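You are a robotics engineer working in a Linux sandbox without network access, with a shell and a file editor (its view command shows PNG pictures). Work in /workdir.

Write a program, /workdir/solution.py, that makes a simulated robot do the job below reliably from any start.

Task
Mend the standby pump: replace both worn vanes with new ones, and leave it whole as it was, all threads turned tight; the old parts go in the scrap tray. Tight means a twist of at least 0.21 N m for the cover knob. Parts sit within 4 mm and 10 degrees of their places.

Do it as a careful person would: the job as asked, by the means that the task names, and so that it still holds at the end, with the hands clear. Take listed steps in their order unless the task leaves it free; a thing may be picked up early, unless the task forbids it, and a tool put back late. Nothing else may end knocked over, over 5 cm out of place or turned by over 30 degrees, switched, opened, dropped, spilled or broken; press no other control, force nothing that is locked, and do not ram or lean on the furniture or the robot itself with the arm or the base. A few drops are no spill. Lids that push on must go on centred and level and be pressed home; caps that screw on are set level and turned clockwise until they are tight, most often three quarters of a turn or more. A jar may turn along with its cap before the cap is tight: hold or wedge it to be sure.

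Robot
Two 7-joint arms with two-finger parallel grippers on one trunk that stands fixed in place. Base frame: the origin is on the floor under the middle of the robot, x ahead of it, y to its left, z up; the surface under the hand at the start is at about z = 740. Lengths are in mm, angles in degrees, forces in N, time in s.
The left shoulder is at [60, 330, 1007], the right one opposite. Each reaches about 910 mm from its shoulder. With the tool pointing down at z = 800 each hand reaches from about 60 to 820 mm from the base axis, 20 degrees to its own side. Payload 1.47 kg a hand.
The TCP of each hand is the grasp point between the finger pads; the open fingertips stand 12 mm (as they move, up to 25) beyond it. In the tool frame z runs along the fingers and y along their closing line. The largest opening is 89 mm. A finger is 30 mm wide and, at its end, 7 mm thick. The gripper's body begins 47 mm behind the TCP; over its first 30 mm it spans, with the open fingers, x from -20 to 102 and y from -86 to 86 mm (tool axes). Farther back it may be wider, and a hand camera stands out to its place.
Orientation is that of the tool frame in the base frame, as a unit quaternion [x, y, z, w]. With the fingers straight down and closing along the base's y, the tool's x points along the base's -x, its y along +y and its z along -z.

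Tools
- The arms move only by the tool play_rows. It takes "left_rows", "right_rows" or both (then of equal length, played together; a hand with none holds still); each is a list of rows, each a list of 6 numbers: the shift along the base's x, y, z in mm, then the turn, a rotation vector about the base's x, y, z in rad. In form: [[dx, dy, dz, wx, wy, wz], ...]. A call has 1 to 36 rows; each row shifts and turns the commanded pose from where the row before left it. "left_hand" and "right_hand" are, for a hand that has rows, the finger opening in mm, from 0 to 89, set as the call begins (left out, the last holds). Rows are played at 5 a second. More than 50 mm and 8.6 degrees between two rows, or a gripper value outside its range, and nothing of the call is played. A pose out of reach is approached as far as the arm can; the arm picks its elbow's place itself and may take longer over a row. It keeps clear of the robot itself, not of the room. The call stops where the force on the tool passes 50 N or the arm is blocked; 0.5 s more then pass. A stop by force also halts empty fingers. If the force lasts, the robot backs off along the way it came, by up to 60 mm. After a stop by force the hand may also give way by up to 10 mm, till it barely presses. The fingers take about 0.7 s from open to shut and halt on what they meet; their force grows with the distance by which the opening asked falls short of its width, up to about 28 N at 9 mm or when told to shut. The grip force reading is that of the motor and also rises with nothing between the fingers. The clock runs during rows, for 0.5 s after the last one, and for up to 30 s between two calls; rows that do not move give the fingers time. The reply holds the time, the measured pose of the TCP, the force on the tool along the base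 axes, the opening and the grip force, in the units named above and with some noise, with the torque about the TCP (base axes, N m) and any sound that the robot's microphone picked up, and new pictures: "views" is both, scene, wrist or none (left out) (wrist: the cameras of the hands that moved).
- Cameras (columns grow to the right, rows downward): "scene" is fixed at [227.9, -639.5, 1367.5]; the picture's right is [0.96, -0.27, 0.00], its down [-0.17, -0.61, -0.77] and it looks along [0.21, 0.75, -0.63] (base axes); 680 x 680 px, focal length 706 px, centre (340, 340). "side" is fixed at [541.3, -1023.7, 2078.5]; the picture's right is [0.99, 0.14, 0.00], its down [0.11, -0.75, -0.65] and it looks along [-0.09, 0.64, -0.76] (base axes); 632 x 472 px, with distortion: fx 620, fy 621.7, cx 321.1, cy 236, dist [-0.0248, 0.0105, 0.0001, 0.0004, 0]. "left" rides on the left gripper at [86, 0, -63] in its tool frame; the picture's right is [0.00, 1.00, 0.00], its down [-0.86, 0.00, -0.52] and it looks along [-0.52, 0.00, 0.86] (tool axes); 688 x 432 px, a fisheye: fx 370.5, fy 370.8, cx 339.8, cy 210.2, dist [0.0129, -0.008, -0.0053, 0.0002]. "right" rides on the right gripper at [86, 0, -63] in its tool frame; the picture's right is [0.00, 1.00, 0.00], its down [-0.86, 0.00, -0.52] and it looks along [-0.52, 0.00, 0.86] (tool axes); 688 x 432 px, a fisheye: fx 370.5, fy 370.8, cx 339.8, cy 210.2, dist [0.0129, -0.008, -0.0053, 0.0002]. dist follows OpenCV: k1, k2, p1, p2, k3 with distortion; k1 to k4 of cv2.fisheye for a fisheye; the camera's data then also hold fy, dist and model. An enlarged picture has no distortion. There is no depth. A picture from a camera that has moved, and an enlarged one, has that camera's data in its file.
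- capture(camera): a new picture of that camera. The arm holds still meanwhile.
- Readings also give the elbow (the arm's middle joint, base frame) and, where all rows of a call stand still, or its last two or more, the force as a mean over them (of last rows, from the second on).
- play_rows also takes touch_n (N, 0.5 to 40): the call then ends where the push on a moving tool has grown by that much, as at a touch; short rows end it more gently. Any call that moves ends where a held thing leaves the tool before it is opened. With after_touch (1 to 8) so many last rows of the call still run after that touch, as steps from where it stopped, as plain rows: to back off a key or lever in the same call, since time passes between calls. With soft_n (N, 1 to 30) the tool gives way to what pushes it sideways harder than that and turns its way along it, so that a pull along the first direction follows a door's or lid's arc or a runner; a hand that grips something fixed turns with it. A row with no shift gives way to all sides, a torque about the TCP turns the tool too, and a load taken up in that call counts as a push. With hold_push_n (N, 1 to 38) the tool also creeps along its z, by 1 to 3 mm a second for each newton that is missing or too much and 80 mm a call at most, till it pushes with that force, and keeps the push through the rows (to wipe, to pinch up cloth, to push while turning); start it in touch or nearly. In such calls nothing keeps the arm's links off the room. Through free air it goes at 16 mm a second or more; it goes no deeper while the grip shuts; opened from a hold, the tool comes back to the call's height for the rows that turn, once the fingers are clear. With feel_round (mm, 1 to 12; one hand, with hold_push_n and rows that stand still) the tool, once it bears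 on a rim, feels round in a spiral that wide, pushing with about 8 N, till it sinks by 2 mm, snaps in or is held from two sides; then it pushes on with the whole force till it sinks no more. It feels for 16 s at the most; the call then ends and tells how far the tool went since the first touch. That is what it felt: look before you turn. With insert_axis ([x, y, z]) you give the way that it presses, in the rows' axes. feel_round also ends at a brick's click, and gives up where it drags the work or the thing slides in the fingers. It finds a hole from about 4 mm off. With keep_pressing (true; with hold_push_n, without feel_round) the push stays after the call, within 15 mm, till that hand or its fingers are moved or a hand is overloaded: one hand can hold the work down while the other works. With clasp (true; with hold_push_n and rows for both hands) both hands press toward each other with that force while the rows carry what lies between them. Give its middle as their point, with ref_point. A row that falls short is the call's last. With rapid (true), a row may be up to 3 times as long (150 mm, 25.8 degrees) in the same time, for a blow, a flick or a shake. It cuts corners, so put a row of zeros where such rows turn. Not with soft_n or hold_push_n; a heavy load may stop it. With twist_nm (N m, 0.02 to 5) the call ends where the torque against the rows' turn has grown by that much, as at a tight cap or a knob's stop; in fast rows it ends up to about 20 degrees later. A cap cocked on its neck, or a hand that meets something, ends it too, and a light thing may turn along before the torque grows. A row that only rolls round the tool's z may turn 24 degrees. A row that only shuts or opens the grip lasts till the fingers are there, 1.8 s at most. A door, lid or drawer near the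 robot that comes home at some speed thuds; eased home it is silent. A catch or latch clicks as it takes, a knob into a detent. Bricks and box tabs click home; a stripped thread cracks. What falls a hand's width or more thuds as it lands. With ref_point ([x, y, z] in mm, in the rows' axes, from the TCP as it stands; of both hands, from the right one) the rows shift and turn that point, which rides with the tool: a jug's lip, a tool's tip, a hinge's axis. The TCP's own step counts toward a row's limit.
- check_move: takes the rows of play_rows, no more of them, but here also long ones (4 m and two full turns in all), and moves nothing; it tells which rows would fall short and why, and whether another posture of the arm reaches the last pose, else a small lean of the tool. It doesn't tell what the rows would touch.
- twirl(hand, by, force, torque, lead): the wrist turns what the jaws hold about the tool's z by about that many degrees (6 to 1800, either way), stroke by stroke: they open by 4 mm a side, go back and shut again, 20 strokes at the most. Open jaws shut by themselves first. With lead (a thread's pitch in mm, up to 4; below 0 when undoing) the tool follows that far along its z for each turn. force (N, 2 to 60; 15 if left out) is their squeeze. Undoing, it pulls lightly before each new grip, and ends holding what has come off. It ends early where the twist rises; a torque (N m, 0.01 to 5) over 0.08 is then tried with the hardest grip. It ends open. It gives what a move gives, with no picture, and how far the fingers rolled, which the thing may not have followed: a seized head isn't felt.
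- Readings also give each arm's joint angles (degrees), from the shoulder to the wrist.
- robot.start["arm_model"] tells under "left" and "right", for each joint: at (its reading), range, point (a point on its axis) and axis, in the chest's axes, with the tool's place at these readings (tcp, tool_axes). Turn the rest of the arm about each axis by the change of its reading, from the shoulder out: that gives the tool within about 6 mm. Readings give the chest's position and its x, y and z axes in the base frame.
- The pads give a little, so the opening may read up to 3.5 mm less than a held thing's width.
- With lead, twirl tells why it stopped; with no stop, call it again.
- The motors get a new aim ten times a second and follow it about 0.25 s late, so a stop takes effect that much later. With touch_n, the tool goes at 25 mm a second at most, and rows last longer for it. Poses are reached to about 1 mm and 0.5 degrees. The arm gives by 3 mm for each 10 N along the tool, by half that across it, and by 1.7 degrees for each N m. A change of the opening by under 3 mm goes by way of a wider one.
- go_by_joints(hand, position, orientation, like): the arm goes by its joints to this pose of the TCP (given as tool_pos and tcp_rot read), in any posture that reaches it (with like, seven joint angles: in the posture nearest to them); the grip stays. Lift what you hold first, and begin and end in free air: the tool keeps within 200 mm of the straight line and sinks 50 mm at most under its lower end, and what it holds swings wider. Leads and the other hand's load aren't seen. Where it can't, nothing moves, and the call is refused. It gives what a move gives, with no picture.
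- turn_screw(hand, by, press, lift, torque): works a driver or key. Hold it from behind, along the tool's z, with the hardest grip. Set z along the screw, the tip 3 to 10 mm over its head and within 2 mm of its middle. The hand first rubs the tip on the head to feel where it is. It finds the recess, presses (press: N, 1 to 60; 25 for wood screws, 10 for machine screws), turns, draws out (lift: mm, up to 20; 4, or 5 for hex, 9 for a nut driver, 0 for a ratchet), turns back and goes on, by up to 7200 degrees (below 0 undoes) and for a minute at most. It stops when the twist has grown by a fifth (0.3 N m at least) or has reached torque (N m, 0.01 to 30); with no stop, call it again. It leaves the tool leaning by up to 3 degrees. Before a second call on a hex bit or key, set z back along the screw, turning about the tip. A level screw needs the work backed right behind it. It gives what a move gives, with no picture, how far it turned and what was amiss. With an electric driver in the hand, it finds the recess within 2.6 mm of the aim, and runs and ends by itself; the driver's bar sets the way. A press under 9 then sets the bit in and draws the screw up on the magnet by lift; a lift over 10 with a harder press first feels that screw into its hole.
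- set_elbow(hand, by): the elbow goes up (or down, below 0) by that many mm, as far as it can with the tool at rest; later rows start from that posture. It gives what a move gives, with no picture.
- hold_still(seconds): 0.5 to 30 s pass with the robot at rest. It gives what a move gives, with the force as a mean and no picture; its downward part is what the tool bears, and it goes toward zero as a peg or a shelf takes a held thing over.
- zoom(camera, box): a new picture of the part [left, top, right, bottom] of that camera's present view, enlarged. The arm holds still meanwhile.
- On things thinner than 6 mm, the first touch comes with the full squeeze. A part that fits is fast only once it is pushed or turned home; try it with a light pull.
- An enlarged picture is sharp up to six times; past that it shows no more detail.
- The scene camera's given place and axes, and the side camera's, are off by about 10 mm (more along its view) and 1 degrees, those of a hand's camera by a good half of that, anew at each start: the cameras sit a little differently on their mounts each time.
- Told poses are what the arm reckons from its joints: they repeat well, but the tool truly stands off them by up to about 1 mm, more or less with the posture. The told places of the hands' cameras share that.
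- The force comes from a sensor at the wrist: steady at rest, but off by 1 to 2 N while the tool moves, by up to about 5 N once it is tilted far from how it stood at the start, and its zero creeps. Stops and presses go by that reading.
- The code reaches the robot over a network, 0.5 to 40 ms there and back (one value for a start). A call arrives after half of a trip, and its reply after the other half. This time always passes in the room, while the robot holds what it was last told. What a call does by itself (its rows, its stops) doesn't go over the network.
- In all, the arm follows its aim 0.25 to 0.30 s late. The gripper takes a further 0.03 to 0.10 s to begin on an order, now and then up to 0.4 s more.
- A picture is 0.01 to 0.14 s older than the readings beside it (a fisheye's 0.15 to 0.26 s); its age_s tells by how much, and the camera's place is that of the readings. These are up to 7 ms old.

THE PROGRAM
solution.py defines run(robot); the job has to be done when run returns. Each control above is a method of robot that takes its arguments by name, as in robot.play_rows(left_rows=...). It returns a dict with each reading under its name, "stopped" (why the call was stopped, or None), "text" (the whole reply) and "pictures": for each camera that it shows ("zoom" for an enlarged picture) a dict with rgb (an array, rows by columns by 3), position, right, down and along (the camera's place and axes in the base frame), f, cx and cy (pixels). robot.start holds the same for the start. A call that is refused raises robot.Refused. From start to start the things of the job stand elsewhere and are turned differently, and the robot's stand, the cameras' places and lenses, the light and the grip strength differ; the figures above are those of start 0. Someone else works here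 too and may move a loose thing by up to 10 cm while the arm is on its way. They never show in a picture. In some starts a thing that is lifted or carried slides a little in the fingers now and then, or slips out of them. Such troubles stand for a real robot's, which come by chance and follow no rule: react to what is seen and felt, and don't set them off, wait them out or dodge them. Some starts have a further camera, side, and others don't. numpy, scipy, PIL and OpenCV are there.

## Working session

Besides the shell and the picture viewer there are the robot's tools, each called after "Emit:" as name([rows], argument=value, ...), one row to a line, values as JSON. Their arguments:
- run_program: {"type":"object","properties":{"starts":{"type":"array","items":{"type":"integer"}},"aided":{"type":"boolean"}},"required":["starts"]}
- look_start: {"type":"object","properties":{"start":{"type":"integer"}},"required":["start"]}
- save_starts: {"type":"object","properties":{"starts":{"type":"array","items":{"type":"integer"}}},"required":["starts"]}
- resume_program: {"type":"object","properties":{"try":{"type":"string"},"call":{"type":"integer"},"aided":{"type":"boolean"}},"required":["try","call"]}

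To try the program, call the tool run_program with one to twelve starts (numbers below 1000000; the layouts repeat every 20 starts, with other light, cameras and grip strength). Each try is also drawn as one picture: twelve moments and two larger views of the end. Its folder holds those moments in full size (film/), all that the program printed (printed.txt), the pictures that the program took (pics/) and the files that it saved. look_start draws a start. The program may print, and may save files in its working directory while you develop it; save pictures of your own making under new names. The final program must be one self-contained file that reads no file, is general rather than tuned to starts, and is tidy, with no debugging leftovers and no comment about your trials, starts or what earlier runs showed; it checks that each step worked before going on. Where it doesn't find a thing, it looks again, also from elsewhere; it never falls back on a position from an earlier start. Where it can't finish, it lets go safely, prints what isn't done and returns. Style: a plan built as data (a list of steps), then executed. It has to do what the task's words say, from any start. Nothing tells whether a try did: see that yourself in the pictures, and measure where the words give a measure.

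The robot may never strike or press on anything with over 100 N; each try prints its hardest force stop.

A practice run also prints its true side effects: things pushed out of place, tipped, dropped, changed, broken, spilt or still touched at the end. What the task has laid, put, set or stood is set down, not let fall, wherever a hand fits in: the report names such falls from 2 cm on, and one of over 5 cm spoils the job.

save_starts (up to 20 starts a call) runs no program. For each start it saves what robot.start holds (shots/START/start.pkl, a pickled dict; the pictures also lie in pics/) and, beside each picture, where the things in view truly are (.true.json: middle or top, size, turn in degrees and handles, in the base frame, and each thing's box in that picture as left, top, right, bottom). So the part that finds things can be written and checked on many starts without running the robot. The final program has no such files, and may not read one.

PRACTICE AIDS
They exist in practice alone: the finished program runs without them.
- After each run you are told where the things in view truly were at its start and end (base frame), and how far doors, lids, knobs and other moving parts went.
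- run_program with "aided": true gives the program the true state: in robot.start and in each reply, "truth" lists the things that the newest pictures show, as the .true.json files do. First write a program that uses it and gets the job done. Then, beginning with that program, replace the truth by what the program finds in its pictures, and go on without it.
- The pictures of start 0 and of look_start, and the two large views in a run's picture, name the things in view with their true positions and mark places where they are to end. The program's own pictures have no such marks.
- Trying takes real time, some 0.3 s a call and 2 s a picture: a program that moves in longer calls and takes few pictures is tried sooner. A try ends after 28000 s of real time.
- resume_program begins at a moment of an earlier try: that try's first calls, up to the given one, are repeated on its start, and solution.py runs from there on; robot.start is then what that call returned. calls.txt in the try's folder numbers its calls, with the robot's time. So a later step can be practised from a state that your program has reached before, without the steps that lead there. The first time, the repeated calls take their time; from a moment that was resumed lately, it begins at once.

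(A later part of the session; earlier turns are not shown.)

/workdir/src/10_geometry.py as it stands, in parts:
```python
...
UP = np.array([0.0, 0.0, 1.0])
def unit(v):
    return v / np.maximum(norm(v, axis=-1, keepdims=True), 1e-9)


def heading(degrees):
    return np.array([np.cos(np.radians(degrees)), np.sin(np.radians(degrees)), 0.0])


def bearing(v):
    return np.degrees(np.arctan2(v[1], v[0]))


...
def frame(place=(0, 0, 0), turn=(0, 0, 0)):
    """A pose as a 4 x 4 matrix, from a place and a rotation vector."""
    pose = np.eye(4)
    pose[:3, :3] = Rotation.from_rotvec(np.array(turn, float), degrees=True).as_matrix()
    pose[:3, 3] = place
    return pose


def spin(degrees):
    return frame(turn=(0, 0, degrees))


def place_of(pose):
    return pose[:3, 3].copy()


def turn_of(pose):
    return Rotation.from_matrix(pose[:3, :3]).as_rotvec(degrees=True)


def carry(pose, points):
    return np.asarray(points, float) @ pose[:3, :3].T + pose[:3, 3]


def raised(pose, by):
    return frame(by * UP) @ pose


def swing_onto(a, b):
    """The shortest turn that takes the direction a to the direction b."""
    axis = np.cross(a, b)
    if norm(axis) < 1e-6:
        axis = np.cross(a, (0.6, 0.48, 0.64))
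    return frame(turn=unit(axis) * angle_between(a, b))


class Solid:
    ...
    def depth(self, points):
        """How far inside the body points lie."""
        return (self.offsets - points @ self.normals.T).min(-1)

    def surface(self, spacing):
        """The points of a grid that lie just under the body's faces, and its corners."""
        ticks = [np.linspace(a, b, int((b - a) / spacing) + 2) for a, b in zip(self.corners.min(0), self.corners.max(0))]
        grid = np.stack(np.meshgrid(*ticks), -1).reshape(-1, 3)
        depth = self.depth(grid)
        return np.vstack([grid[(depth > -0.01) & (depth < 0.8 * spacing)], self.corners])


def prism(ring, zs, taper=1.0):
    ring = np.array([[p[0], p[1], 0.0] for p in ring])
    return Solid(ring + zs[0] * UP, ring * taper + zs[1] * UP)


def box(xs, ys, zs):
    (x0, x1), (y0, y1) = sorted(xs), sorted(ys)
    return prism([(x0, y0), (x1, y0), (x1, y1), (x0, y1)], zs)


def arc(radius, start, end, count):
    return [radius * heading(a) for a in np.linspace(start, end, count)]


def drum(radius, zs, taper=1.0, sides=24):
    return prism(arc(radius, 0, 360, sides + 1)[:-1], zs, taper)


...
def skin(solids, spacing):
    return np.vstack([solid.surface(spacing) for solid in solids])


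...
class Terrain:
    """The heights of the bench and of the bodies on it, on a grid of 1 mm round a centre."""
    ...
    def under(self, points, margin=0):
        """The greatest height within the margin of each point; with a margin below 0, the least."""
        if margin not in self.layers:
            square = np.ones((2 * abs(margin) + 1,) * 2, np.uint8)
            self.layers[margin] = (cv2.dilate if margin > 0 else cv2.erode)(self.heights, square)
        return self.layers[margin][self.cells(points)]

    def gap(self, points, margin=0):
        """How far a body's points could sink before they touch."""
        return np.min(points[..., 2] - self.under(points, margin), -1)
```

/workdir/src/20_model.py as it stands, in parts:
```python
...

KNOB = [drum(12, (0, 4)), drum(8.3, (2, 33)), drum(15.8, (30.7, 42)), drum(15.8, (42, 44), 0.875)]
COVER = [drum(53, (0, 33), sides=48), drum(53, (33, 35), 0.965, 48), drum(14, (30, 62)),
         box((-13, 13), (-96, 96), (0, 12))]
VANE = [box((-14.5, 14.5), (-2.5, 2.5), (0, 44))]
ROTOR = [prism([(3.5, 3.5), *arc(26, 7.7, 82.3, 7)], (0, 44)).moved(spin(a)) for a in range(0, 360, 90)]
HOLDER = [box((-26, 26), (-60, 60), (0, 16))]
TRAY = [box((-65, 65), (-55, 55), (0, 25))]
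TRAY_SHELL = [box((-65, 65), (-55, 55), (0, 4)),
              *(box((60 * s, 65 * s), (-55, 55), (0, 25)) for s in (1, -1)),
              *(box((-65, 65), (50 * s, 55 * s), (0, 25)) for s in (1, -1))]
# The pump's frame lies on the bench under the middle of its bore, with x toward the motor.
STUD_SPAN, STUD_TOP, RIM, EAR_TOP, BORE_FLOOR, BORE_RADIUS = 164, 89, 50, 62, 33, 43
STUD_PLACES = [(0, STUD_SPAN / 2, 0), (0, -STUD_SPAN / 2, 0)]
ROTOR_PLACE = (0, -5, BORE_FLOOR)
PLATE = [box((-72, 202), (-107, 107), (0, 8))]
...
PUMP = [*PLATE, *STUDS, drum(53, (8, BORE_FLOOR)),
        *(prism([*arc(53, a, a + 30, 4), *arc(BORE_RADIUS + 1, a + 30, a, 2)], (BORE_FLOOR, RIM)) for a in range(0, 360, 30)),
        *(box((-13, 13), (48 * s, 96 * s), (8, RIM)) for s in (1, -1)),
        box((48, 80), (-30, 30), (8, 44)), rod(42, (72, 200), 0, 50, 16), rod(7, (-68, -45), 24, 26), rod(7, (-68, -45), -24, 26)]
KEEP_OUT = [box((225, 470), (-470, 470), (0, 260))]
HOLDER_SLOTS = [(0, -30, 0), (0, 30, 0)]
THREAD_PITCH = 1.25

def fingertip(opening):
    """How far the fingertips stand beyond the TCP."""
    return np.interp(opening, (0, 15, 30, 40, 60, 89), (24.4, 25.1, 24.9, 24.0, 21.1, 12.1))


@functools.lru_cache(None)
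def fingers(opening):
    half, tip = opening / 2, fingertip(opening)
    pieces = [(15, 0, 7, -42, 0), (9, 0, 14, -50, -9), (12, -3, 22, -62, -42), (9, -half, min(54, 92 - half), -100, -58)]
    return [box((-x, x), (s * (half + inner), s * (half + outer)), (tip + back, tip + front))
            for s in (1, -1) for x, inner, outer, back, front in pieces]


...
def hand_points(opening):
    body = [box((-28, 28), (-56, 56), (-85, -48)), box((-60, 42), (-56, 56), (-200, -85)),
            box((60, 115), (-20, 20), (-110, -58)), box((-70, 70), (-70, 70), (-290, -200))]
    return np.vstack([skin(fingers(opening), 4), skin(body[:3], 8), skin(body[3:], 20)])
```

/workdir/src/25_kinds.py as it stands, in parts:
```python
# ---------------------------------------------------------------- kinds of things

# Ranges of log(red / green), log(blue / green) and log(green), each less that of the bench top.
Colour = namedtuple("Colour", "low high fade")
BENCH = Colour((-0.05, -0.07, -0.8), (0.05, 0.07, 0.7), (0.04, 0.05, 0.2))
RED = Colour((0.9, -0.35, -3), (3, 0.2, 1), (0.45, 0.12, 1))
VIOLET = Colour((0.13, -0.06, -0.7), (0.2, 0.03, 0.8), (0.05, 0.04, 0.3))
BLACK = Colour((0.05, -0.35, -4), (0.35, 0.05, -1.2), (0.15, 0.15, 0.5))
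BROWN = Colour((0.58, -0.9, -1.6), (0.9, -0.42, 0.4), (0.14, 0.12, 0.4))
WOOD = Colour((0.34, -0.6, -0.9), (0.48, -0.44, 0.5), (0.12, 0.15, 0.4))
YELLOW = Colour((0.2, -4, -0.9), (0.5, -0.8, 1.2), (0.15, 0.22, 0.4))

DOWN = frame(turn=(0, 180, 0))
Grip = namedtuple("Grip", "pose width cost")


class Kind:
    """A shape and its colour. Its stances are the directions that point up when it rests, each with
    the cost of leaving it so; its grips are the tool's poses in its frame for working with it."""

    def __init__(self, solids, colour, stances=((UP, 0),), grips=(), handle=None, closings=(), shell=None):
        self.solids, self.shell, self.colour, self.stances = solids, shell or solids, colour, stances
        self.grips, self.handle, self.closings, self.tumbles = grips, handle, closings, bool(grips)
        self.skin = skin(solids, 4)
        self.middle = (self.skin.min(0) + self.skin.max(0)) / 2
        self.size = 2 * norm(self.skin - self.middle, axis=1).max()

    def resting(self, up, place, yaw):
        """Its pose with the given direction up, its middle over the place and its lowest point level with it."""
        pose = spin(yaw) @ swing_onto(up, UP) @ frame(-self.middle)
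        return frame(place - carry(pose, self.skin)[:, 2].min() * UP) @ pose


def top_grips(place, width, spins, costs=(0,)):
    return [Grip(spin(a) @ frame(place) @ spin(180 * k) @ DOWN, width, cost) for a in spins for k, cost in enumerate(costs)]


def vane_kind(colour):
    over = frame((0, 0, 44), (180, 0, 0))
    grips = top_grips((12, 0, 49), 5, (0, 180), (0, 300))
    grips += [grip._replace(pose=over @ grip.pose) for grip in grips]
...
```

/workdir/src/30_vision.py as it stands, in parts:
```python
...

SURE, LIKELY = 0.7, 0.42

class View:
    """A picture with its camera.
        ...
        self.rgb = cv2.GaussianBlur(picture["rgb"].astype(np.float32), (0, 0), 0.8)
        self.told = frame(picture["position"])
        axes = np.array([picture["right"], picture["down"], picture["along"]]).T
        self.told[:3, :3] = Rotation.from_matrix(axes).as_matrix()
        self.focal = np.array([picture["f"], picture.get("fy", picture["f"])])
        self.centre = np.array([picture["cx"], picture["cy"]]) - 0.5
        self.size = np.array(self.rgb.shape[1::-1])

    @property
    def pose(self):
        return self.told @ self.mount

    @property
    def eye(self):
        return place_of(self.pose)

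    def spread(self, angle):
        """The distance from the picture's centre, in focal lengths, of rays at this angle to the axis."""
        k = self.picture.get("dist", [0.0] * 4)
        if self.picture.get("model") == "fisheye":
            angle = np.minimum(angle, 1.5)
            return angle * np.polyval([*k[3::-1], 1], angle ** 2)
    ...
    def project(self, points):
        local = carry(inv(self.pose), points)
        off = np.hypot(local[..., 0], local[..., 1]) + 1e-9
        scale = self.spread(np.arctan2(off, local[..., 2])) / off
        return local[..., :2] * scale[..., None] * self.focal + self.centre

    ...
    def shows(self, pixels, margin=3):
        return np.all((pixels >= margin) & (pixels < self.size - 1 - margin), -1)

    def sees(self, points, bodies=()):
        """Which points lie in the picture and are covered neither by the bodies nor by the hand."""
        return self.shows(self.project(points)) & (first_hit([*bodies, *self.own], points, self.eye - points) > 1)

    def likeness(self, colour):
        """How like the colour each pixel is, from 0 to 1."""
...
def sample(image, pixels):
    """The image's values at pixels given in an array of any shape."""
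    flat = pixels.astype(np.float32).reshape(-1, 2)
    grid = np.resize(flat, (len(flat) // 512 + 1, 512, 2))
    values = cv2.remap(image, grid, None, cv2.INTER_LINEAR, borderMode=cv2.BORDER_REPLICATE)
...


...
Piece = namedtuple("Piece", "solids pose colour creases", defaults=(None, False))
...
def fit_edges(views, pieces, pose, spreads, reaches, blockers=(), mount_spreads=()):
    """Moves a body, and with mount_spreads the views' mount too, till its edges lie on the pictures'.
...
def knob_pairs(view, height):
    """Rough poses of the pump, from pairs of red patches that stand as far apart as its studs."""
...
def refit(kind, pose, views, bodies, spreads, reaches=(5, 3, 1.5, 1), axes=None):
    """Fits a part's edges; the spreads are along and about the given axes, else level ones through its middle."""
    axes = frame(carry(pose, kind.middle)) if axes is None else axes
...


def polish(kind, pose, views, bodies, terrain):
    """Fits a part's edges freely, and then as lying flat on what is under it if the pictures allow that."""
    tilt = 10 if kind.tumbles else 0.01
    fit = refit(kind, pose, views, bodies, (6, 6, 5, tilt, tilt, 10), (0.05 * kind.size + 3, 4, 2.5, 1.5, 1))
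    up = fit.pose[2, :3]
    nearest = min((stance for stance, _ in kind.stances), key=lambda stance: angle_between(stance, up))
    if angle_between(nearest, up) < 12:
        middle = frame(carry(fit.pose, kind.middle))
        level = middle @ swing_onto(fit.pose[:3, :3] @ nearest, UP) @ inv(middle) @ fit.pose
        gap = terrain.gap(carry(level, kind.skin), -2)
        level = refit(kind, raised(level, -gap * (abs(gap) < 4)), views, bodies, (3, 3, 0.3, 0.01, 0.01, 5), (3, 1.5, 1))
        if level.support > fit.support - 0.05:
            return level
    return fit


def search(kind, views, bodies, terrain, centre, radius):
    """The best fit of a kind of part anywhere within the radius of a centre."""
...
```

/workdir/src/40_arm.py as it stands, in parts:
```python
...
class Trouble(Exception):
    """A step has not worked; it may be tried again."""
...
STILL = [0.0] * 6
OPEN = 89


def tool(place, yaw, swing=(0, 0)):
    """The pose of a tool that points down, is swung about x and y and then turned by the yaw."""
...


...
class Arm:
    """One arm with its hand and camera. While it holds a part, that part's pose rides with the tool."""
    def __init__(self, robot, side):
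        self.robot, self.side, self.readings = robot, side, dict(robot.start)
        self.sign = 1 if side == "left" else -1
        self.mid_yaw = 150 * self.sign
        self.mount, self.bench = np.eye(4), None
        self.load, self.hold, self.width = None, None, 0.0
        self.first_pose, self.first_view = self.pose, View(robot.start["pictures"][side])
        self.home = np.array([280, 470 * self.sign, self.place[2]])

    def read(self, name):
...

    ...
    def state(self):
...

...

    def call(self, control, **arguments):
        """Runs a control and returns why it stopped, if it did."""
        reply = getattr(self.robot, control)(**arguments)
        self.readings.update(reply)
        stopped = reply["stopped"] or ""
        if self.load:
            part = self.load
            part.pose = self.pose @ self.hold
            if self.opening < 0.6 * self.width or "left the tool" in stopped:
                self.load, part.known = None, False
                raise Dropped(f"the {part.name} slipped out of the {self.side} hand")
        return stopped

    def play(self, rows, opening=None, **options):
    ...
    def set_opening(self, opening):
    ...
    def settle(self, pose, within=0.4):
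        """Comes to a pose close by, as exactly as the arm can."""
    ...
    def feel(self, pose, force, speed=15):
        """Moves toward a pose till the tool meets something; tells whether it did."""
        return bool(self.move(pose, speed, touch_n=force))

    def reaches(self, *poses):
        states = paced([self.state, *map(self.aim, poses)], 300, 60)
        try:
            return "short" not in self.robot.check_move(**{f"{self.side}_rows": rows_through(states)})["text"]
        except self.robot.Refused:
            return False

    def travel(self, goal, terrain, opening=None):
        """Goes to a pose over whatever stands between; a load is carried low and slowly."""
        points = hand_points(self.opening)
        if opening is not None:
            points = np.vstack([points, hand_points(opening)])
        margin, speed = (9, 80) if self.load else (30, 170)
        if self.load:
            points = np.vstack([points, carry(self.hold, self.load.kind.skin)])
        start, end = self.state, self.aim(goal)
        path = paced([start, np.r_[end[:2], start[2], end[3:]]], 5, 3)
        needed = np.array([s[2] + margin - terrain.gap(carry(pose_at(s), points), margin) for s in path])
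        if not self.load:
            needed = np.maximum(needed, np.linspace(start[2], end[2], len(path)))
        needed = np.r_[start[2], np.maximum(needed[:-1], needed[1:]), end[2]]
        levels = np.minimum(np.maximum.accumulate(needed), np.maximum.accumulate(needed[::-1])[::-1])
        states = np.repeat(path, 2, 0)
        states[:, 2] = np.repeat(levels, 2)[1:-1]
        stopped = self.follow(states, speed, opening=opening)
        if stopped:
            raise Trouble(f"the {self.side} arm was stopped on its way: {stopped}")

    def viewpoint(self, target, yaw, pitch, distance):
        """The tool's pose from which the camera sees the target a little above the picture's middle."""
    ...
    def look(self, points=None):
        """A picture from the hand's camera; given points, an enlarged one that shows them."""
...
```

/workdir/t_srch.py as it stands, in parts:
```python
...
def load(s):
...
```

```bash
cd /workdir && python3 - <<'EOF'
import re
def sub(f,a,b):
    s=open(f).read(); assert a in s,(f,a); open(f,'w').write(s.replace(a,b))
m='src/20_model.py'
sub(m,'HOLDER = [box((-26, 26), (-60, 60), (0, 16))]','HOLDER = [box((-25, 25), (-60, 60), (0, 16))]')
sub(m,'TRAY = [box((-65, 65), (-55, 55), (0, 25))]','''TRAY = [prism([p + (58 * x, 48 * y, 0) for k, (x, y) in enumerate([(1, 1), (-1, 1), (-1, -1), (1, -1)])
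               for p in arc(6.5, 90 * k, 90 * k + 90, 3)], (0, 25))]
TRAY_ROOM, TRAY_FLOOR = box((-63, 63), (-53, 53), (-2, 24)), 4''')
sub(m,'TRAY_SHELL = [box((-65, 65), (-55, 55), (0, 4)),','TRAY_SHELL = [box((-65, 65), (-55, 55), (0, TRAY_FLOOR)),')
sub(m,'STUD_SPAN, STUD_TOP, RIM, EAR_TOP, BORE_FLOOR, BORE_RADIUS = 164, 89, 50, 62, 33, 43','STUD_SPAN, STUD_TOP, RIM, EAR_TOP, BORE_FLOOR, BORE_RADIUS = 164, 89, 50, 62, 33, 44')
sub(m,'*arc(BORE_RADIUS + 1, a + 30, a, 2)]','*arc(BORE_RADIUS + 1, a + 30, a, 2)]')
sub(m,'ROTOR_PLACE = (0, -5, BORE_FLOOR)','ROTOR_PLACE = np.array([0, -5, BORE_FLOOR])')
sub(m,'THREAD_PITCH = 1.25','THREAD_PITCH, THREAD_LENGTH = 1.25, 7.5')
open('src/25_kinds.py','w').write('''# ---------------------------------------------------------------- kinds of things

# Ranges of log(red / green), log(blue / green) and log(green), each less that of the bench top.
Colour = namedtuple("Colour", "low high fade")
BENCH = Colour((-0.05, -0.07, -0.8), (0.05, 0.07, 0.7), (0.04, 0.05, 0.2))
RED = Colour((0.9, -0.35, -3), (3, 0.2, 1), (0.45, 0.12, 1))
VIOLET = Colour((0.13, -0.06, -0.7), (0.2, 0.03, 0.8), (0.05, 0.04, 0.3))
BLACK = Colour((0.05, -0.35, -4), (0.35, 0.05, -1.2), (0.15, 0.15, 0.5))
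BROWN = Colour((0.5, -0.62, -1.4), (0.72, -0.42, 0.4), (0.09, 0.12, 0.4))
WOOD = Colour((0.34, -0.6, -0.9), (0.46, -0.44, 0.5), (0.1, 0.15, 0.4))
YELLOW = Colour((0.2, -4, -0.9), (0.5, -0.8, 1.2), (0.15, 0.22, 0.4))

DOWN = frame(turn=(0, 180, 0))
Grip = namedtuple("Grip", "pose width cost")


class Kind:
    """A shape and its colour.

    twins are the turns that leave its look unchanged. stances are the directions that point up when
    it rests, each with the cost of leaving it so. grips are the tool's poses in its frame for working
    with it; failing those, its handle may be pinched along one of the closings."""

    def __init__(self, solids, colour, twins=(spin(0), spin(180)), stances=((UP, 0),), grips=(), handle=None,
                 closings=(), shell=None):
        self.solids, self.shell, self.colour, self.twins = solids, shell or solids, colour, twins
        self.stances, self.grips, self.handle, self.closings = stances, grips, handle, closings
        self.tumbles = bool(grips)
        self.skin = skin(solids, 4)
        self.middle = (self.skin.min(0) + self.skin.max(0)) / 2
        self.size = 2 * norm(self.skin - self.middle, axis=1).max()

    def resting(self, up, place, yaw):
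        """Its pose with the given direction up, its middle over the place and its lowest point level with it."""
        pose = spin(yaw) @ swing_onto(up, UP) @ frame(-self.middle)
        return frame(place - carry(pose, self.skin)[:, 2].min() * UP) @ pose


def vane_kind(colour):
    twins = [flip @ spin(a) for flip in (frame(), frame((0, 0, 44), (180, 0, 0))) for a in (0, 180)]
    grips = [Grip(twin @ frame((offset, 0, 49), (0, 0, yaw)) @ DOWN, 5, 2 * yaw + 30 * (offset - 12))
             for twin in twins for offset in (12, 19) for yaw in (0, 180)]
    stances = [(s * np.eye(3)[axis], cost) for axis, cost in ((2, 0), (1, 900), (0, 1200)) for s in (1, -1)]
    return Kind(VANE, colour, twins, stances, grips, VANE[0], list(np.eye(3)))


ROUND = [heading(a) for a in range(0, 360, 15)]
KNOB_KIND = Kind(KNOB, RED, [spin(a) for a in range(0, 360, 15)],
                 [(UP, 0), *((unit(d - 0.125 * UP), 900) for d in ROUND), (-UP, 3000)],
                 [Grip(frame(52 * UP, a * UP) @ DOWN, 31.6, 0) for a in range(0, 360, 15)], KNOB[2], ROUND[:12])
COVER_KIND = Kind(COVER, VIOLET, grips=[Grip(frame(66 * UP, a * UP) @ DOWN, 28, 0) for a in (0, 180)],
                  handle=drum(14, (38, 62)), closings=ROUND[:12])
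NEW_VANE, WORN_VANE = vane_kind(BLACK), vane_kind(BROWN)
HOLDER_KIND, TRAY_KIND, ROTOR_KIND = Kind(HOLDER, WOOD), Kind(TRAY, YELLOW, shell=TRAY_SHELL), Kind(ROTOR, None)
''')
v='src/30_vision.py'
sub(v,'''    tilt = 10 if kind.tumbles else 0.01
    fit = refit(kind, pose, views, bodies, (6, 6, 5, tilt, tilt, 10), (0.05 * kind.size + 3, 4, 2.5, 1.5, 1))
''','''    reaches = (0.05 * kind.size + 3, 4, 2.5, 1.5, 1)
    if not kind.tumbles:
        return refit(kind, raised(pose, terrain.level - pose[2, 3]), views, bodies, (6, 6, 0.1, 0.01, 0.01, 10), reaches)
    fit = refit(kind, pose, views, bodies, (6, 6, 5, 10, 10, 10), reaches)
''')
a='src/40_arm.py'
sub(a,'''        self.mid_yaw = 150 * self.sign
''','''        self.mid_yaw, self.shoulder = 150 * self.sign, np.array([60, 330 * self.sign])
''')
sub(a,'''    def call(self, control, **arguments):''','''    def distance_to(self, places):
        return norm(places[..., :2] - self.shoulder, axis=-1)

    def strain(self, poses):
        """How awkward tool poses are; infinite where the wrist cannot take them or the tool leans too far."""
        turn = poses @ DOWN
        yaw = np.degrees(np.arctan2(turn[..., 1, 0] - turn[..., 0, 1], turn[..., 0, 0] + turn[..., 1, 1]))
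        twist = abs((yaw - self.mid_yaw + 180) % 360 - 180)
        lean = np.degrees(np.arccos(np.clip(turn[..., 2, 2], -1, 1)))
        able = (twist < 162) & (lean < 62) & (self.distance_to(poses[..., :3, 3]) < 790)
        return np.where(able, 0.3 * twist + 0.06 * lean ** 2, np.inf)

    def take(self, part, width):
        """Notes that the fingers have closed on a part of this width."""
        self.load, self.hold, self.width = part, inv(self.pose) @ part.pose, width

    def call(self, control, **arguments):''')
sub(a,'''        margin, speed = (9, 80) if self.load else (30, 170)''','''        margin, speed = (CARRY_GAP, 80) if self.load else (30, 170)''')
sub(a,'''OPEN = 89
''','''CARRY_GAP = 11
''')
EOF
cat > src/50_bench.py <<'EOF'
# ---------------------------------------------------------------- what is on the bench

# Places in the pump's frame from over which the whole bench is seen.
TOUR = [(0, 0, 0), (-110, 170, 0), (-110, -170, 0), (90, 220, 0), (70, -230, 0), (-40, 300, 0), (-30, -360, 0)]


class Part:
    """A thing on the bench. Its seats are poses in which it is sunk into, or over, another thing."""

    def __init__(self, name, kind, seats=()):
        self.name, self.kind, self.seats = name, kind, list(seats)
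        self.pose, self.known = (self.seats[0], True) if self.seats else (None, False)

    @property
    def middle(self):
        return carry(self.pose, self.kind.middle)

    @property
    def points(self):
        return carry(self.pose, self.kind.skin)

    def found(self, pose):
        """Notes where it is; of the poses that look alike, the one nearest to the last is kept."""
        if self.pose is not None:
            pose = min((pose @ twin for twin in self.kind.twins), key=lambda p: norm(turn_of(inv(self.pose) @ p)))
        self.pose, self.known = pose, True

    def astray(self, pose):
        """How far it stands out of the room that it would fill in the pose."""
        points = carry(inv(pose), self.points)
        return -np.max([solid.depth(points) for solid in self.kind.solids], 0).min()


class Bench:
    """The pump, the parts round it, and the two arms that look at them."""

    def __init__(self, robot):
        self.robot = robot
        self.left, self.right = self.arms = [Arm(robot, side) for side in ("left", "right")]
        self.pump, self.parts, self.slots = frame((450, 0, BENCH_HEIGHT)), {}, {}

    def add(self, name, kind, seats=()):
        self.parts[name] = Part(name, kind, seats)
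        return self.parts[name]

    def holder_of(self, part):
        return next((arm for arm in self.arms if arm.load is part), None)

    def bodies(self, *without):
        return [(PUMP, self.pump), *((part.kind.shell, part.pose) for part in self.parts.values()
                                     if part.known and part not in without and not self.holder_of(part))]

    def terrain(self, *without):
        return Terrain(place_of(self.pump), [(KEEP_OUT, self.pump), *self.bodies(*without)])

    def park(self, arm):
        if norm(arm.place - arm.home) > 20:
            arm.travel(tool(arm.home, arm.state[3]), self.terrain())

    def use(self, arm):
        """Gets the other arm out of this one's way."""
        self.park(self.right if arm is self.left else self.left)
        return arm

    def views_of(self, place, distance, points=None, count=3, arm=None):
        """Pictures of a place from several sides, enlarged to the points if these are given."""
        nearer = self.left if self.left.distance_to(place) < 640 else self.right
        arm = self.use(arm or next((arm for arm in self.arms if arm.load), nearer))
        terrain, views = self.terrain(), []
        sweep = 1 if arm.state[3] < arm.mid_yaw else -1
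        twists = [np.clip(arm.state[3] - arm.mid_yaw, -110, 110)] * (count == 1)
        for twist in (*twists, -115 * sweep, 0, 115 * sweep, 58 * sweep, -58 * sweep):
            poses = (arm.viewpoint(place, arm.mid_yaw + twist, -8 * (count > 1), distance + more) for more in range(0, 200, 25))
            pose = next((p for p in poses if terrain.gap(carry(p, arm.points()), 20) > 25), None)
            if len(views) < count and pose is not None and arm.reaches(pose):
                arm.travel(pose, terrain)
                views.append(arm.look(points))
        if not views:
            raise Trouble(f"the {arm.side} hand cannot get a view of {np.round(place)}")
        return views

    def examine(self, part, pose):
        """Looks closely at where a part seems to be, and notes its pose if it is there."""
        kind = part.kind
        views = self.views_of(carry(pose, kind.middle), 130 + 0.7 * kind.size, carry(pose, kind.skin))
        fit = polish(kind, pose, views, self.bodies(part), self.terrain(part))
        if fit.support > LIKELY:
            part.found(fit.pose)
        return fit.support > LIKELY

    def seek(self, part, views, centre, radius):
        """Looks for a part in the views, first where it is likely to be; tells whether it was found."""
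        bodies, terrain = self.bodies(part), self.terrain(part)
        others = [other for other in self.parts.values() if other.known and other.kind is part.kind and other is not part]
        guesses = [pose for pose in (part.pose, *part.seats) if pose is not None and norm(place_of(pose) - centre) < radius
                   and all(other.astray(pose) > 8 for other in others)]
        fits = [polish(part.kind, pose, views, bodies, terrain) for pose in guesses]
        if not any(fit.support > SURE for fit in fits):
            fits.append(search(part.kind, views, bodies, terrain, centre, radius))
        best = max(fits, key=lambda fit: fit.support)
        return best.support > FAINT and self.examine(part, best.pose)

    def locate(self, part):
        """Finds a part: near where it was last, or else anywhere on the bench."""
        part.known = False
        last = place_of(self.pump) if part.pose is None else part.middle
        tour = sorted(carry(self.pump, TOUR), key=lambda place: norm(place - last))
        for centre, distance, radius in [(last, 210, 140), *((place, 300, 200) for place in tour)]:
            centre = np.array([*centre[:2], min(centre[2], self.terrain().under(centre, 10) + 15)])
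            if self.seek(part, self.views_of(centre, distance), centre, radius):
                return
        raise Trouble(f"the {part.name} was not found")

    def confirm(self, part, view, spreads=(3, 3, 0.4, 0.7, 0.7, 4)):
        """Checks in one picture that a part is where it should be, and corrects its pose."""
        fit = refit(part.kind, part.pose, [view], self.bodies(part), spreads)
        part.known = fit.support > LIKELY
        if part.known:
            part.pose = fit.pose
        return part.known

    def bare_terrain(self, part, place):
        """The terrain round a place, with a wall on all that a picture does not show to be bare bench."""
        view, = self.views_of(place, 330, count=1, arm=self.left)
        terrain = self.terrain(part)
        ground = terrain.places(np.s_[0:2 * terrain.HALF:4, 0:2 * terrain.HALF:4], terrain.level)
        pixels = view.project(ground)
        bare = view.shows(pixels) & (sample(view.likeness(BENCH), pixels) > 0.3)
        terrain.heights += 100 * np.kron(~ndimage.median_filter(bare, 3), np.ones((4, 4)))
        return terrain
EOF
cat > src/60_moves.py <<'EOF'
# ---------------------------------------------------------------- picking and placing

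HOVER = frame((0, 0, -36))
SPARE_PLACES = [(110, 220, 0), (-135, 200, 0), (-135, -170, 0)]
NUDGES = [frame(), *(frame(1.3 * heading(a)) for a in range(0, 360, 60)),
          *(frame(2.6 * heading(a)) for a in range(15, 360, 30))]

Goal = namedtuple("Goal", "pose cost", defaults=(0,))
Move = namedtuple("Move", "arm grip opening goal")


def pinches(part, terrain):
    """The grips by which a part can be had as it lies, upright or leaning, with the fingers clear of the ground."""
    handle = part.kind.handle.surface(1)
    centre = carry(part.pose, part.kind.handle.corners.mean(0))
    for closing in (s * c for c in part.kind.closings for s in (1, -1)):
        across, depths = part.pose[:3, :3] @ closing, handle @ closing
        if abs(across[2]) > 0.6:
            continue
        face, width = carry(part.pose, handle[depths > depths.max() - 0.6]), np.ptp(depths)
        along = unit(across * across[2] - UP)
        upright = frame(centre)
        upright[:3, :3] = np.array([np.cross(across, along), across, along]).T
        tip = fingertip(width)
        for lean, shift in itertools.product(range(-55, 56, 11), range(-20, 21, 8)):
            pose = upright @ frame(turn=(0, lean, 0)) @ frame((shift, 0, 12 - tip))
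            lack = 0.7 - terrain.gap(carry(pose, skin_of_fingers(round(width) + 4)))
            pose = pose @ frame((0, 0, max(lack, 0) / pose[2, 2]))
            x, _, z = carry(inv(pose), face).T
            pinched = np.sum((abs(x) < 15) & (z < tip) & (z > tip - 42))
            if pinched >= 8:
                yield Grip(inv(part.pose) @ pose, width, 1000 / np.sqrt(pinched))


def plan_move(bench, part, grips, goals, arms):
    """The cheapest way of gripping a part that also serves to bring it to one of the goals, or None."""
    terrain = bench.terrain(part)
    held = bench.holder_of(part)
    if held:
        arms, grips = [arm for arm in arms if arm is held], [Grip(inv(held.hold), held.width, 0)]
    if not (arms and grips and goals):
        return None
    in_part = np.array([grip.pose for grip in grips])
    picks, places = part.pose @ in_part, np.array([goal.pose for goal in goals]) @ in_part[:, None]
    turns = 20 * norm(places[..., :3, :3] - picks[:, None, :3, :3], axis=(-1, -2))
    fixed = turns + np.add.outer([grip.cost for grip in grips], [goal.cost for goal in goals])
    costs = np.array([fixed + arm.strain(picks)[:, None] + arm.strain(places) + 100 * (arm is bench.right) for arm in arms])

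    def fits(pose, width, opening, margin):
        return all(terrain.gap(carry(pose, hand_points(o)), margin) > 0 for o in (round(width), opening))

    @functools.lru_cache(None)
    def pick_opening(g):
        openings = (round(grips[g].width + slack) for slack in (15, 8))
        return next((o for o in openings if (held or fits(picks[g], grips[g].width, o, 1))
                     and not pierces(part, grips[g].pose, o)), None)

    @functools.lru_cache(None)
    def pick_reached(a, g):
        return bool(held) or arms[a].reaches(picks[g] @ HOVER, picks[g])

    refusals = 0
    for index in np.argsort(costs, axis=None)[:min(np.isfinite(costs).sum(), 20000)]:
        a, g, k = np.unravel_index(index, costs.shape)
        opening = pick_opening(g)
        if opening and fits(places[g, k], grips[g].width, opening, 1) and pick_reached(a, g):
            if arms[a].reaches(raised(picks[g], 40), raised(places[g, k], 40), places[g, k]):
                return Move(arms[a], grips[g], opening, goals[k].pose)
            refusals += 1
            if refusals > 40:
                break
    return None


def pierces(part, grip_pose, opening):
    points = carry(grip_pose, hand_points(opening))
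    return any(solid.depth(points).max() > 0 for solid in part.kind.solids)


def back_out(arm):
    arm.move(arm.pose @ HOVER)


def reach_for(bench, part, arm, grip, opening):
    """Brings the open fingers round a part, after a last look at it from just above."""
    bench.use(arm).travel(part.pose @ grip.pose @ HOVER, bench.terrain(), opening)
    if not bench.confirm(part, arm.look(part.points)):
        raise Trouble(f"the {part.name} is not where it was")
    pose = part.pose @ grip.pose
    grounded = bench.terrain(part).gap(carry(pose, hand_points(round(grip.width)))) < 3
    arm.settle(pose @ HOVER)
    touched = arm.feel(pose @ frame((0, 0, 6 * grounded)), 3, 12 if grounded else 20)
    if touched and carry(inv(pose), arm.place)[2] < -4 - 2 * grounded:
        back_out(arm)
        part.known = False
        raise Trouble(f"the fingers met something on their way to the {part.name}")
    if touched:
        arm.unload(-arm.pose[:3, 2], 0.4 + max(fingertip(grip.width) - fingertip(opening), 0))


def pick(bench, part, move):
    arm, width = move.arm, move.grip.width
    reach_for(bench, part, arm, move.grip, move.opening)
    arm.set_opening(0)
    if not 0.6 * width < arm.opening < width + 3:
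        arm.set_opening(move.opening)
        back_out(arm)
        part.known = False
        raise Trouble(f"the fingers missed the {part.name}")
    arm.take(part, width)
    lift(bench, arm)


def clearance(bench, arm, pose):
    """How far the load has to rise from a pose, with the hand, to be clear of all round it."""
    points = carry(pose @ inv(arm.hold), arm.points())
    return max(CARRY_GAP - bench.terrain().gap(points, 4), 0)


def lift(bench, arm):
    """Raises the load clear; where it sticks, the hand gives way sideways."""
    clear = raised(arm.pose, clearance(bench, arm, arm.load.pose))
    if arm.feel(clear, 12, 25) and arm.move(clear, 15, soft_n=3):
        raise Trouble(f"the {arm.load.name} is stuck")


def hover(bench, arm, goal, also=()):
    """Carries the load to just over a goal, and sees how it now sits in the fingers."""
    part = arm.load
    arm.travel(raised(goal, clearance(bench, arm, goal)) @ inv(arm.hold), bench.terrain())
    view = arm.look(np.vstack([part.points, *also]))
    pinch = arm.pose @ frame((0, 0, fingertip(arm.width) - 8))
    fit = refit(part.kind, part.pose, [view], bench.bodies(), (1, 0.5, 1, 0.6, 1.5, 0.3 if arm.width < 10 else 1.5), axes=pinch)
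    if fit.support > FAINT:
        part.pose = fit.pose
        arm.take(part, arm.width)
    return view


def lower(arm, goal, force=4, beyond=6):
    """Lowers the load toward a goal till it meets something; tells how far over the goal it then is."""
    arm.feel(raised(goal, -beyond) @ inv(arm.hold), force)
    return (arm.load.middle - carry(goal, arm.load.kind.middle))[2]


def align(arm, goal):
    """Sets the load right over a goal, at its present height."""
    arm.settle(raised(goal, (arm.load.middle - carry(goal, arm.load.kind.middle))[2]) @ inv(arm.hold))


def sink(arm, goal, nudges, within=3.5):
    """Lowers the load into a seat. Where it catches, it is eased off and tried a little to the side."""
    deepest, tries = np.inf, []
    for _ in range(30):
        align(arm, tries[0] if tries else goal)
        aim = tries.pop(0) if tries else goal
        height = lower(arm, aim)
        if height < within:
            return
        if height < deepest - 3:
            deepest, tries = height, [aim @ nudge for nudge in nudges]
        arm.unload(UP, 1.5)
        if not tries:
            break
    raise Trouble(f"the {arm.load.name} does not go down into its seat")


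def release(bench, arm, opening):
    """Lets go of the load where it stands, and looks whether it has stayed."""
    part = arm.load
    arm.unload(UP, 0)
    arm.load = None
    arm.set_opening(opening)
    back_out(arm)
    bench.confirm(part, arm.look(part.points), (2, 2, 1, 1.5, 1.5, 3))


def set_down(bench, arm, goal, opening):
    hover(bench, arm, goal)
    align(arm, goal)
    if lower(arm, goal, 3) > 6:
        lift(bench, arm)
        raise Trouble(f"something is in the way under the {arm.load.name}")
    release(bench, arm, opening)


def spare_goals(bench, part, wish, stances):
    """Poses in which a part can rest on bare bench, as near to the wished place as there is room."""
    terrain = bench.bare_terrain(part, wish)
    yaw = bearing(bench.pump[:, 0])
    shifts = sorted((np.array([x, y, 0]) for x in range(-180, 181, 12) for y in range(-180, 181, 12)), key=norm)
    footprint = carry(part.kind.resting(UP, wish, yaw), part.kind.skin[::3])
    margin = 16 if len(stances) == 1 else 40
    place = next((wish + shift for shift in shifts if bench.left.distance_to(wish + shift) < 660
                  and terrain.gap(footprint + shift, margin) > -1), None)
    if place is None:
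        return []
    goals = [Goal(part.kind.resting(up, place, yaw + turn), cost) for up, cost in stances for turn in range(0, 360, 30)]
    return [goal for goal in goals if terrain.gap(carry(goal.pose, part.kind.skin[::3]), 8) > -1]


def regrasp(bench, part):
    """Moves a part that cannot be worked with as it lies to a better stance or place."""
    grips = [*part.kind.grips, *pinches(part, bench.terrain(part))]
    here = np.array([*part.middle[:2], bench.pump[2, 3]])
    wishes = [here] * int(bench.left.distance_to(here) < 640) + list(carry(bench.pump, SPARE_PLACES))
    for wish in wishes:
        move = plan_move(bench, part, grips, spare_goals(bench, part, wish, part.kind.stances), bench.arms)
        if move:
            if not move.arm.load:
                pick(bench, part, move)
            return set_down(bench, move.arm, move.goal, move.opening)
    part.known = bool(bench.holder_of(part))
    raise Trouble(f"the {part.name} lies where the fingers cannot get at it")


def bring(bench, part, arrived, goals, place, arms, any_grip=False):
    """Gets a part to where arrived() holds: goals() lists the poses to aim for and place puts it into one."""
    for _ in range(5):
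        if not part.known:
            bench.locate(part)
        held = bench.holder_of(part)
        if not held and arrived():
            return
        aims = goals()
        move = plan_move(bench, part, part.kind.grips, aims, arms)
        if not move and any_grip:
            move = plan_move(bench, part, list(pinches(part, bench.terrain(part))), aims, arms)
        if not move:
            regrasp(bench, part)
            continue
        if not held:
            pick(bench, part, move)
        place(bench, move.arm, move.goal, move.opening)
    raise Trouble(f"the {part.name} does not stay where it is put")
EOF
cat > src/70_job.py <<'EOF'
# ---------------------------------------------------------------- the steps of the job

# Yaw, pitch and distance of the views from which a hand's camera is calibrated on the pump.
CALIBRATION = [(30, 0, 225), (80, 35, 235), (130, 0, 320), (180, 0, 205), (225, 35, 240), (270, -12, 240)]
KNOB_SEATS = {"left knob": frame(STUD_PLACES[0] + EAR_TOP * UP), "right knob": frame(STUD_PLACES[1] + EAR_TOP * UP)}
COVER_SEAT = frame(RIM * UP)
TIGHT = 0.3
VANE_NAMES = ("first", "second")


def pump_sightings(bench):
    """Rough poses of the pump: from the fixed cameras and the hands as they stand, then from other lookouts."""
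    pictures = [bench.robot.capture(camera=name)["pictures"][name] for name in bench.robot.start["pictures"]]
    poses = [pose for picture in pictures for pose in knob_pairs(View(picture), BENCH_HEIGHT)]
    yield from sorted(poses, key=lambda p: -sum(norm(place_of(p) - place_of(q)) < 40 for q in poses))
    for arm, y, yaw in itertools.product(bench.arms, (180, 20), (0, 180)):
        bench.use(arm).travel(tool((400, arm.sign * y, arm.home[2]), arm.sign * yaw), bench.terrain())
        yield from knob_pairs(arm.look(), BENCH_HEIGHT)


def calibrate(bench, arm):
    """Fits the pump and the hand camera's mount to pictures from all round it, which are returned."""
    terrain, views = bench.terrain(), []
    arm.mount = frame()
    for yaw, pitch, distance in CALIBRATION:
        bench.use(arm).travel(arm.viewpoint(carry(bench.pump, 80 * UP), arm.sign * yaw, pitch, distance), terrain)
        views.append(arm.look())
    ring = carry(bench.pump, [radius * way for radius in (140, 180, 220) for way in ROUND])
    arm.bench = np.median(np.vstack([sample(v.rgb, v.project(ring[v.sees(ring, bench.bodies())])) for v in views]), 0)
    for view in views:
        view.bench = arm.bench
    knobs = [Piece(KNOB, seat, RED) for seat in KNOB_SEATS.values()]
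    fit = fit_edges(views, knobs, bench.pump, (12, 12, 10, 0.01, 0.01, 3), (20, 12, 7, 4, 2.5), mount_spreads=(7, 7, 15, 1, 1, 1))
    fit = fit_edges(views, [*knobs, Piece(COVER, COVER_SEAT, VIOLET)], fit.pose, (10, 10, 10, 0.01, 0.01, 3), (2.5, 1.5, 1),
                    mount_spreads=(6, 6, 6, 1, 1, 1))
    arm.mount = views[0].mount
    return fit, views


def set_pump(bench, pose):
    bench.pump = pose
    bench.add("cover", COVER_KIND, [pose @ COVER_SEAT])
    for name, seat in KNOB_SEATS.items():
        bench.add(name, KNOB_KIND, [pose @ seat, raised(pose @ seat, THREAD_LENGTH)])


def find_pump(bench):
    for pose in pump_sightings(bench):
        set_pump(bench, pose)
        for arm in (bench.right, bench.left):
            fit, arm.first_views = calibrate(bench, arm)
            if fit.support < FAINT:
                break
            set_pump(bench, fit.pose)
        else:
            return
    raise Trouble("the pump was not found")


def find_thing(bench, name, kind):
    part = bench.add(name, kind)
    if not any(bench.seek(part, arm.first_views, place_of(bench.pump), 420) for arm in bench.arms):
        bench.locate(part)


def find_new_vanes(bench):
    seats = [bench.parts["holder"].pose @ frame(place) for place in HOLDER_SLOTS]
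    seats.sort(key=lambda seat: norm(place_of(seat) - place_of(bench.pump)))
    seats = [seat @ spin(180 * (seat[:3, 0] @ bench.pump[:3, 0] < 0)) for seat in seats]
    vanes = [bench.add(f"{name} new vane", NEW_VANE, [seat]) for name, seat in zip(VANE_NAMES, seats)]
    for vane in vanes:
        if not bench.examine(vane, vane.pose):
            bench.locate(vane)


def twirl(bench, knob, yaw, by, **options):
    """Turns a knob on its stud till the wrist tells of a stop, which is returned."""
    arm, axis = bench.left, knob.seats[0]
    grip = KNOB_KIND.grips[0]._replace(pose=frame(52 * UP, (yaw - bearing(axis[:, 0])) * UP) @ DOWN)
    knob.pose = raised(axis, knob.pose[2, 3] - axis[2, 3])
    reach_for(bench, knob, arm, grip, 48)
    for _ in range(5):
        arm.settle(tool((*axis[:2, 3], arm.place[2]), yaw))
        stopped = arm.call("twirl", hand=arm.side, by=by, lead=np.sign(by) * THREAD_PITCH, **options)
        knob.pose = arm.pose @ inv(grip.pose)
        if stopped:
            return stopped
    return ""


def on_stud(knob):
    return any(knob.astray(seat) < 5 for seat in knob.seats)


def unscrew(bench, name):
    knob, arm = bench.parts[name], bench.left
    if not knob.known:
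        bench.locate(knob)
    if bench.holder_of(knob) or not on_stud(knob):
        return
    if "come off" not in twirl(bench, knob, 80, -720, force=25):
        arm.set_opening(48)
        back_out(arm)
        knob.known = False
        raise Trouble(f"the {name} has not come off")
    arm.take(knob, KNOB_KIND.grips[0].width)
    lift(bench, arm)


def set_aside(bench, name, wish):
    part = bench.parts[name]

    def aside():
        level = bench.pump[2, 3]
        return part.pose[2, 2] > 0.99 and part.pose[2, 3] < level + 4 and bench.left.distance_to(part.middle) < 680

    bring(bench, part, aside, lambda: spare_goals(bench, part, carry(bench.pump, wish), [(UP, 0)]), set_down, [bench.left])


def slot_seat(bench, rotor, angle):
    """The pose of a vane in the rotor's slot at an angle: its outer edge stands just off the bore."""
    slot = rotor @ spin(angle)
    ahead, beside, _ = carry(inv(slot), place_of(bench.pump))
    return slot @ frame((ahead + np.sqrt(BORE_RADIUS ** 2 - beside ** 2) - 16.3, 0, 0))


def vane_colours(bench, seat, views):
    """How black and how brown the top of a vane in this seat would look in the views."""
    top = carry(seat, [(x, y, 44) for x in range(-10, 11, 2) for y in (-1, 0, 1)])
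    return np.array([np.mean([sample(view.likeness(colour), view.project(top)) for view in views]) for colour in (BLACK, BROWN)])


def rotor_views(bench):
    centre = bench.pump @ frame(ROTOR_PLACE)
    return bench.views_of(carry(centre, 44 * UP), 160, carry(centre, drum(46, (15, 44)).corners), arm=bench.left)


def inspect_rotor(bench):
    """Finds the rotor's slots, and tells the worn vanes, which are brown, from the sound black ones."""
    views, quarters = rotor_views(bench), range(0, 360, 90)
    rotor = max((bench.pump @ frame(ROTOR_PLACE, a * UP) for a in range(0, 90, 2)),
                key=lambda pose: sum(vane_colours(bench, slot_seat(bench, pose, a), views).max() for a in quarters))
    vanes = [Piece(VANE, inv(rotor) @ slot_seat(bench, rotor, a), None, True) for a in quarters]
    fit = fit_edges(views, [Piece(ROTOR, frame(), None, True), *vanes], rotor, (1.5, 1.5, 1, 0.01, 0.01, 3), (2.5, 1.5, 1, 0.7),
                    [(PUMP, bench.pump)])
    seats = [slot_seat(bench, fit.pose, a) for a in quarters]
    colours = [vane_colours(bench, seat, views) for seat in seats]
    worn = [seat for seat, (black, brown) in zip(seats, colours) if brown > max(black, 0.25)]
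    if fit.support < FAINT or len(worn) != 2:
        raise Trouble(f"{len(worn)} worn vanes were seen in the rotor")
    bench.add("rotor", ROTOR_KIND, [fit.pose])
    for k, seat in enumerate(seat for seat in seats if not any(seat is other for other in worn)):
        bench.add(f"{VANE_NAMES[k]} sound vane", NEW_VANE, [seat])
    for name, seat, other in zip(VANE_NAMES, worn, worn[::-1]):
        bench.add(f"{name} worn vane", WORN_VANE, [seat, other])
        bench.parts[f"{name} new vane"].seats[:0] = [seat, other]


def in_tray(bench, vane):
    return TRAY_ROOM.depth(carry(inv(bench.parts["tray"].pose), vane.middle)) > 0


def lay_in_tray(bench, arm, goal, opening):
    """Lays the held vane on the tray's floor. One that is held on end is leant over, to sink down flat."""
    vane, tray = arm.load, bench.parts["tray"]
    in_tray_frame = inv(tray.pose) @ goal
    arm.travel(raised(goal, 21 + CARRY_GAP) @ inv(arm.hold), bench.terrain())
    if not bench.confirm(tray, arm.look(), (3, 3, 0.1, 0.01, 0.01, 3)):
        raise Trouble("the tray is not where it was")
    goal = tray.pose @ in_tray_frame
    align(arm, goal)
    if lower(arm, goal, 3) > 12:
        lift(bench, arm)
        tray.known = False
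        raise Trouble("something is in the way in the tray")
    arm.load, vane.known = None, False
    arm.set_opening(opening + 6)
    back_out(arm)


def scrap(bench, name):
    vane, tray = bench.parts[name], bench.parts["tray"]

    def goals():
        if not tray.known:
            bench.locate(tray)
        terrain, poses = bench.terrain(vane), []
        for lean, side, yaw in itertools.product((20, 90, 160), (25, -25), (0, 180)):
            for up in ((0, s * np.sin(np.radians(lean)), np.cos(np.radians(lean))) for s in (1, -1)):
                poses.append(tray.pose @ WORN_VANE.resting(np.array(up), np.array([side, 0, TRAY_FLOOR]), yaw))
        return [Goal(pose, -50 * terrain.gap(carry(pose, WORN_VANE.skin), 8)) for pose in poses]

    if not tray.known:
        bench.locate(tray)
    bring(bench, vane, lambda: in_tray(bench, vane), goals, lay_in_tray, bench.arms, any_grip=True)


def slide_into_slot(bench, arm, goal, opening):
    """Enters the slot well outward of the seat, feels for the slot's inner end, and goes down just off that."""
    rotor = bench.parts["rotor"]
    outward = unit((place_of(goal) - place_of(rotor.pose)) * (1 - UP))
    outward = np.sign(goal[:3, 0] @ outward) * goal[:3, 0]
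    across = np.cross(UP, outward)
    view = hover(bench, arm, frame(5 * outward) @ goal, [rotor.points])
    fit = fit_edges([view], [Piece(ROTOR, frame(), None, True)], rotor.pose, (1, 1, 0.1, 0.01, 0.01, 0.5), (1.5, 1, 0.7),
                    [*bench.bodies(rotor), (VANE, arm.load.pose)])
    if fit.support > FAINT:
        goal = fit.pose @ inv(rotor.pose) @ goal
    entry = frame(5 * outward + (RIM - BORE_FLOOR + 13) * UP) @ goal
    in_vane = [goal[:3, :3].T @ way for way in (across, outward)]
    sink(arm, entry, [frame(step * in_vane[0]) for step in (0.8, -0.8, 1.6, -1.6, 2.4, -2.4)], 0)
    start = arm.pose
    if not arm.feel(frame(-10 * outward) @ start, 2.5, 5):
        arm.move(start)
        raise Trouble("the inner end of the slot was not felt")
    arm.unload(outward, 1)
    goal = raised(arm.load.pose, (carry(goal, NEW_VANE.middle) - arm.load.middle)[2])
    sink(arm, goal, [frame(step * in_vane[1]) for step in (-0.7, 0.7, -1.4, 1.4)])
    release(bench, arm, opening)


def fit_vane(bench, name):
    vane = bench.parts[name]
    seat = vane.seats[0]
    goals = [Goal(seat @ twin, 200 * bool(k)) for k, twin in enumerate(NEW_VANE.twins)]
    bring(bench, vane, lambda: vane.astray(seat) < 3, lambda: goals, slide_into_slot, [bench.left])


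def check_rotor(bench):
    views = rotor_views(bench)
    for part in bench.parts.values():
        if part.kind is NEW_VANE:
            fit = refit(part.kind, part.seats[0], views, bench.bodies(part), (2, 2, 2, 2, 2, 2), (3, 1.5, 1))
            part.pose = fit.pose
            if vane_colours(bench, fit.pose, views).argmax() or part.astray(part.seats[0]) > 3.5:
                raise Trouble(f"the {part.name} is not down in its slot")


def lower_over_studs(bench, arm, goal, opening):
    hover(bench, arm, goal)
    turns = [spin(0.8), spin(-0.8)] * (arm.load.kind is COVER_KIND)
    sink(arm, goal, [*NUDGES[:7], *turns, *NUDGES[7:]])
    release(bench, arm, opening)


def fit_cover(bench):
    cover = bench.parts["cover"]
    bring(bench, cover, lambda: cover.astray(cover.seats[0]) < 3, lambda: [Goal(cover.seats[0])], lower_over_studs, [bench.left])


def start_knob(bench, name):
    knob = bench.parts[name]
    goals = [Goal(knob.seats[1] @ twin) for twin in KNOB_KIND.twins]
    bring(bench, knob, lambda: on_stud(knob), lambda: goals, lower_over_studs, [bench.left])


def tighten(bench, name):
    knob, arm = bench.parts[name], bench.left
    start_knob(bench, name)
    stopped = twirl(bench, knob, 220, 720, torque=TIGHT)
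    back_out(arm)
    if "rose to the torque" not in stopped:
        knob.known = False
        raise Trouble(f"the {name} has not come tight")
    knob.pose = knob.seats[0]
    if not bench.confirm(knob, arm.look(knob.points), (0.3, 0.3, 3, 0.1, 0.1, 0.1)) or knob.astray(knob.seats[0]) > 2.5:
        twirl(bench, knob, 80, -90, force=60)
        raise Trouble(f"the {name} is tight before it is down")


def check_tray(bench):
    tray = bench.parts["tray"]
    if not bench.examine(tray, tray.pose):
        bench.locate(tray)
    for name in VANE_NAMES:
        vane = bench.parts[f"{name} worn vane"]
        vane.known = in_tray(bench, vane) and bench.examine(vane, vane.pose)
        scrap(bench, vane.name)


def clear_hands(bench):
    for arm in bench.arms:
        if arm.load:
            lift(bench, arm)
            regrasp(bench, arm.load)
    for arm in bench.arms:
        bench.park(arm)


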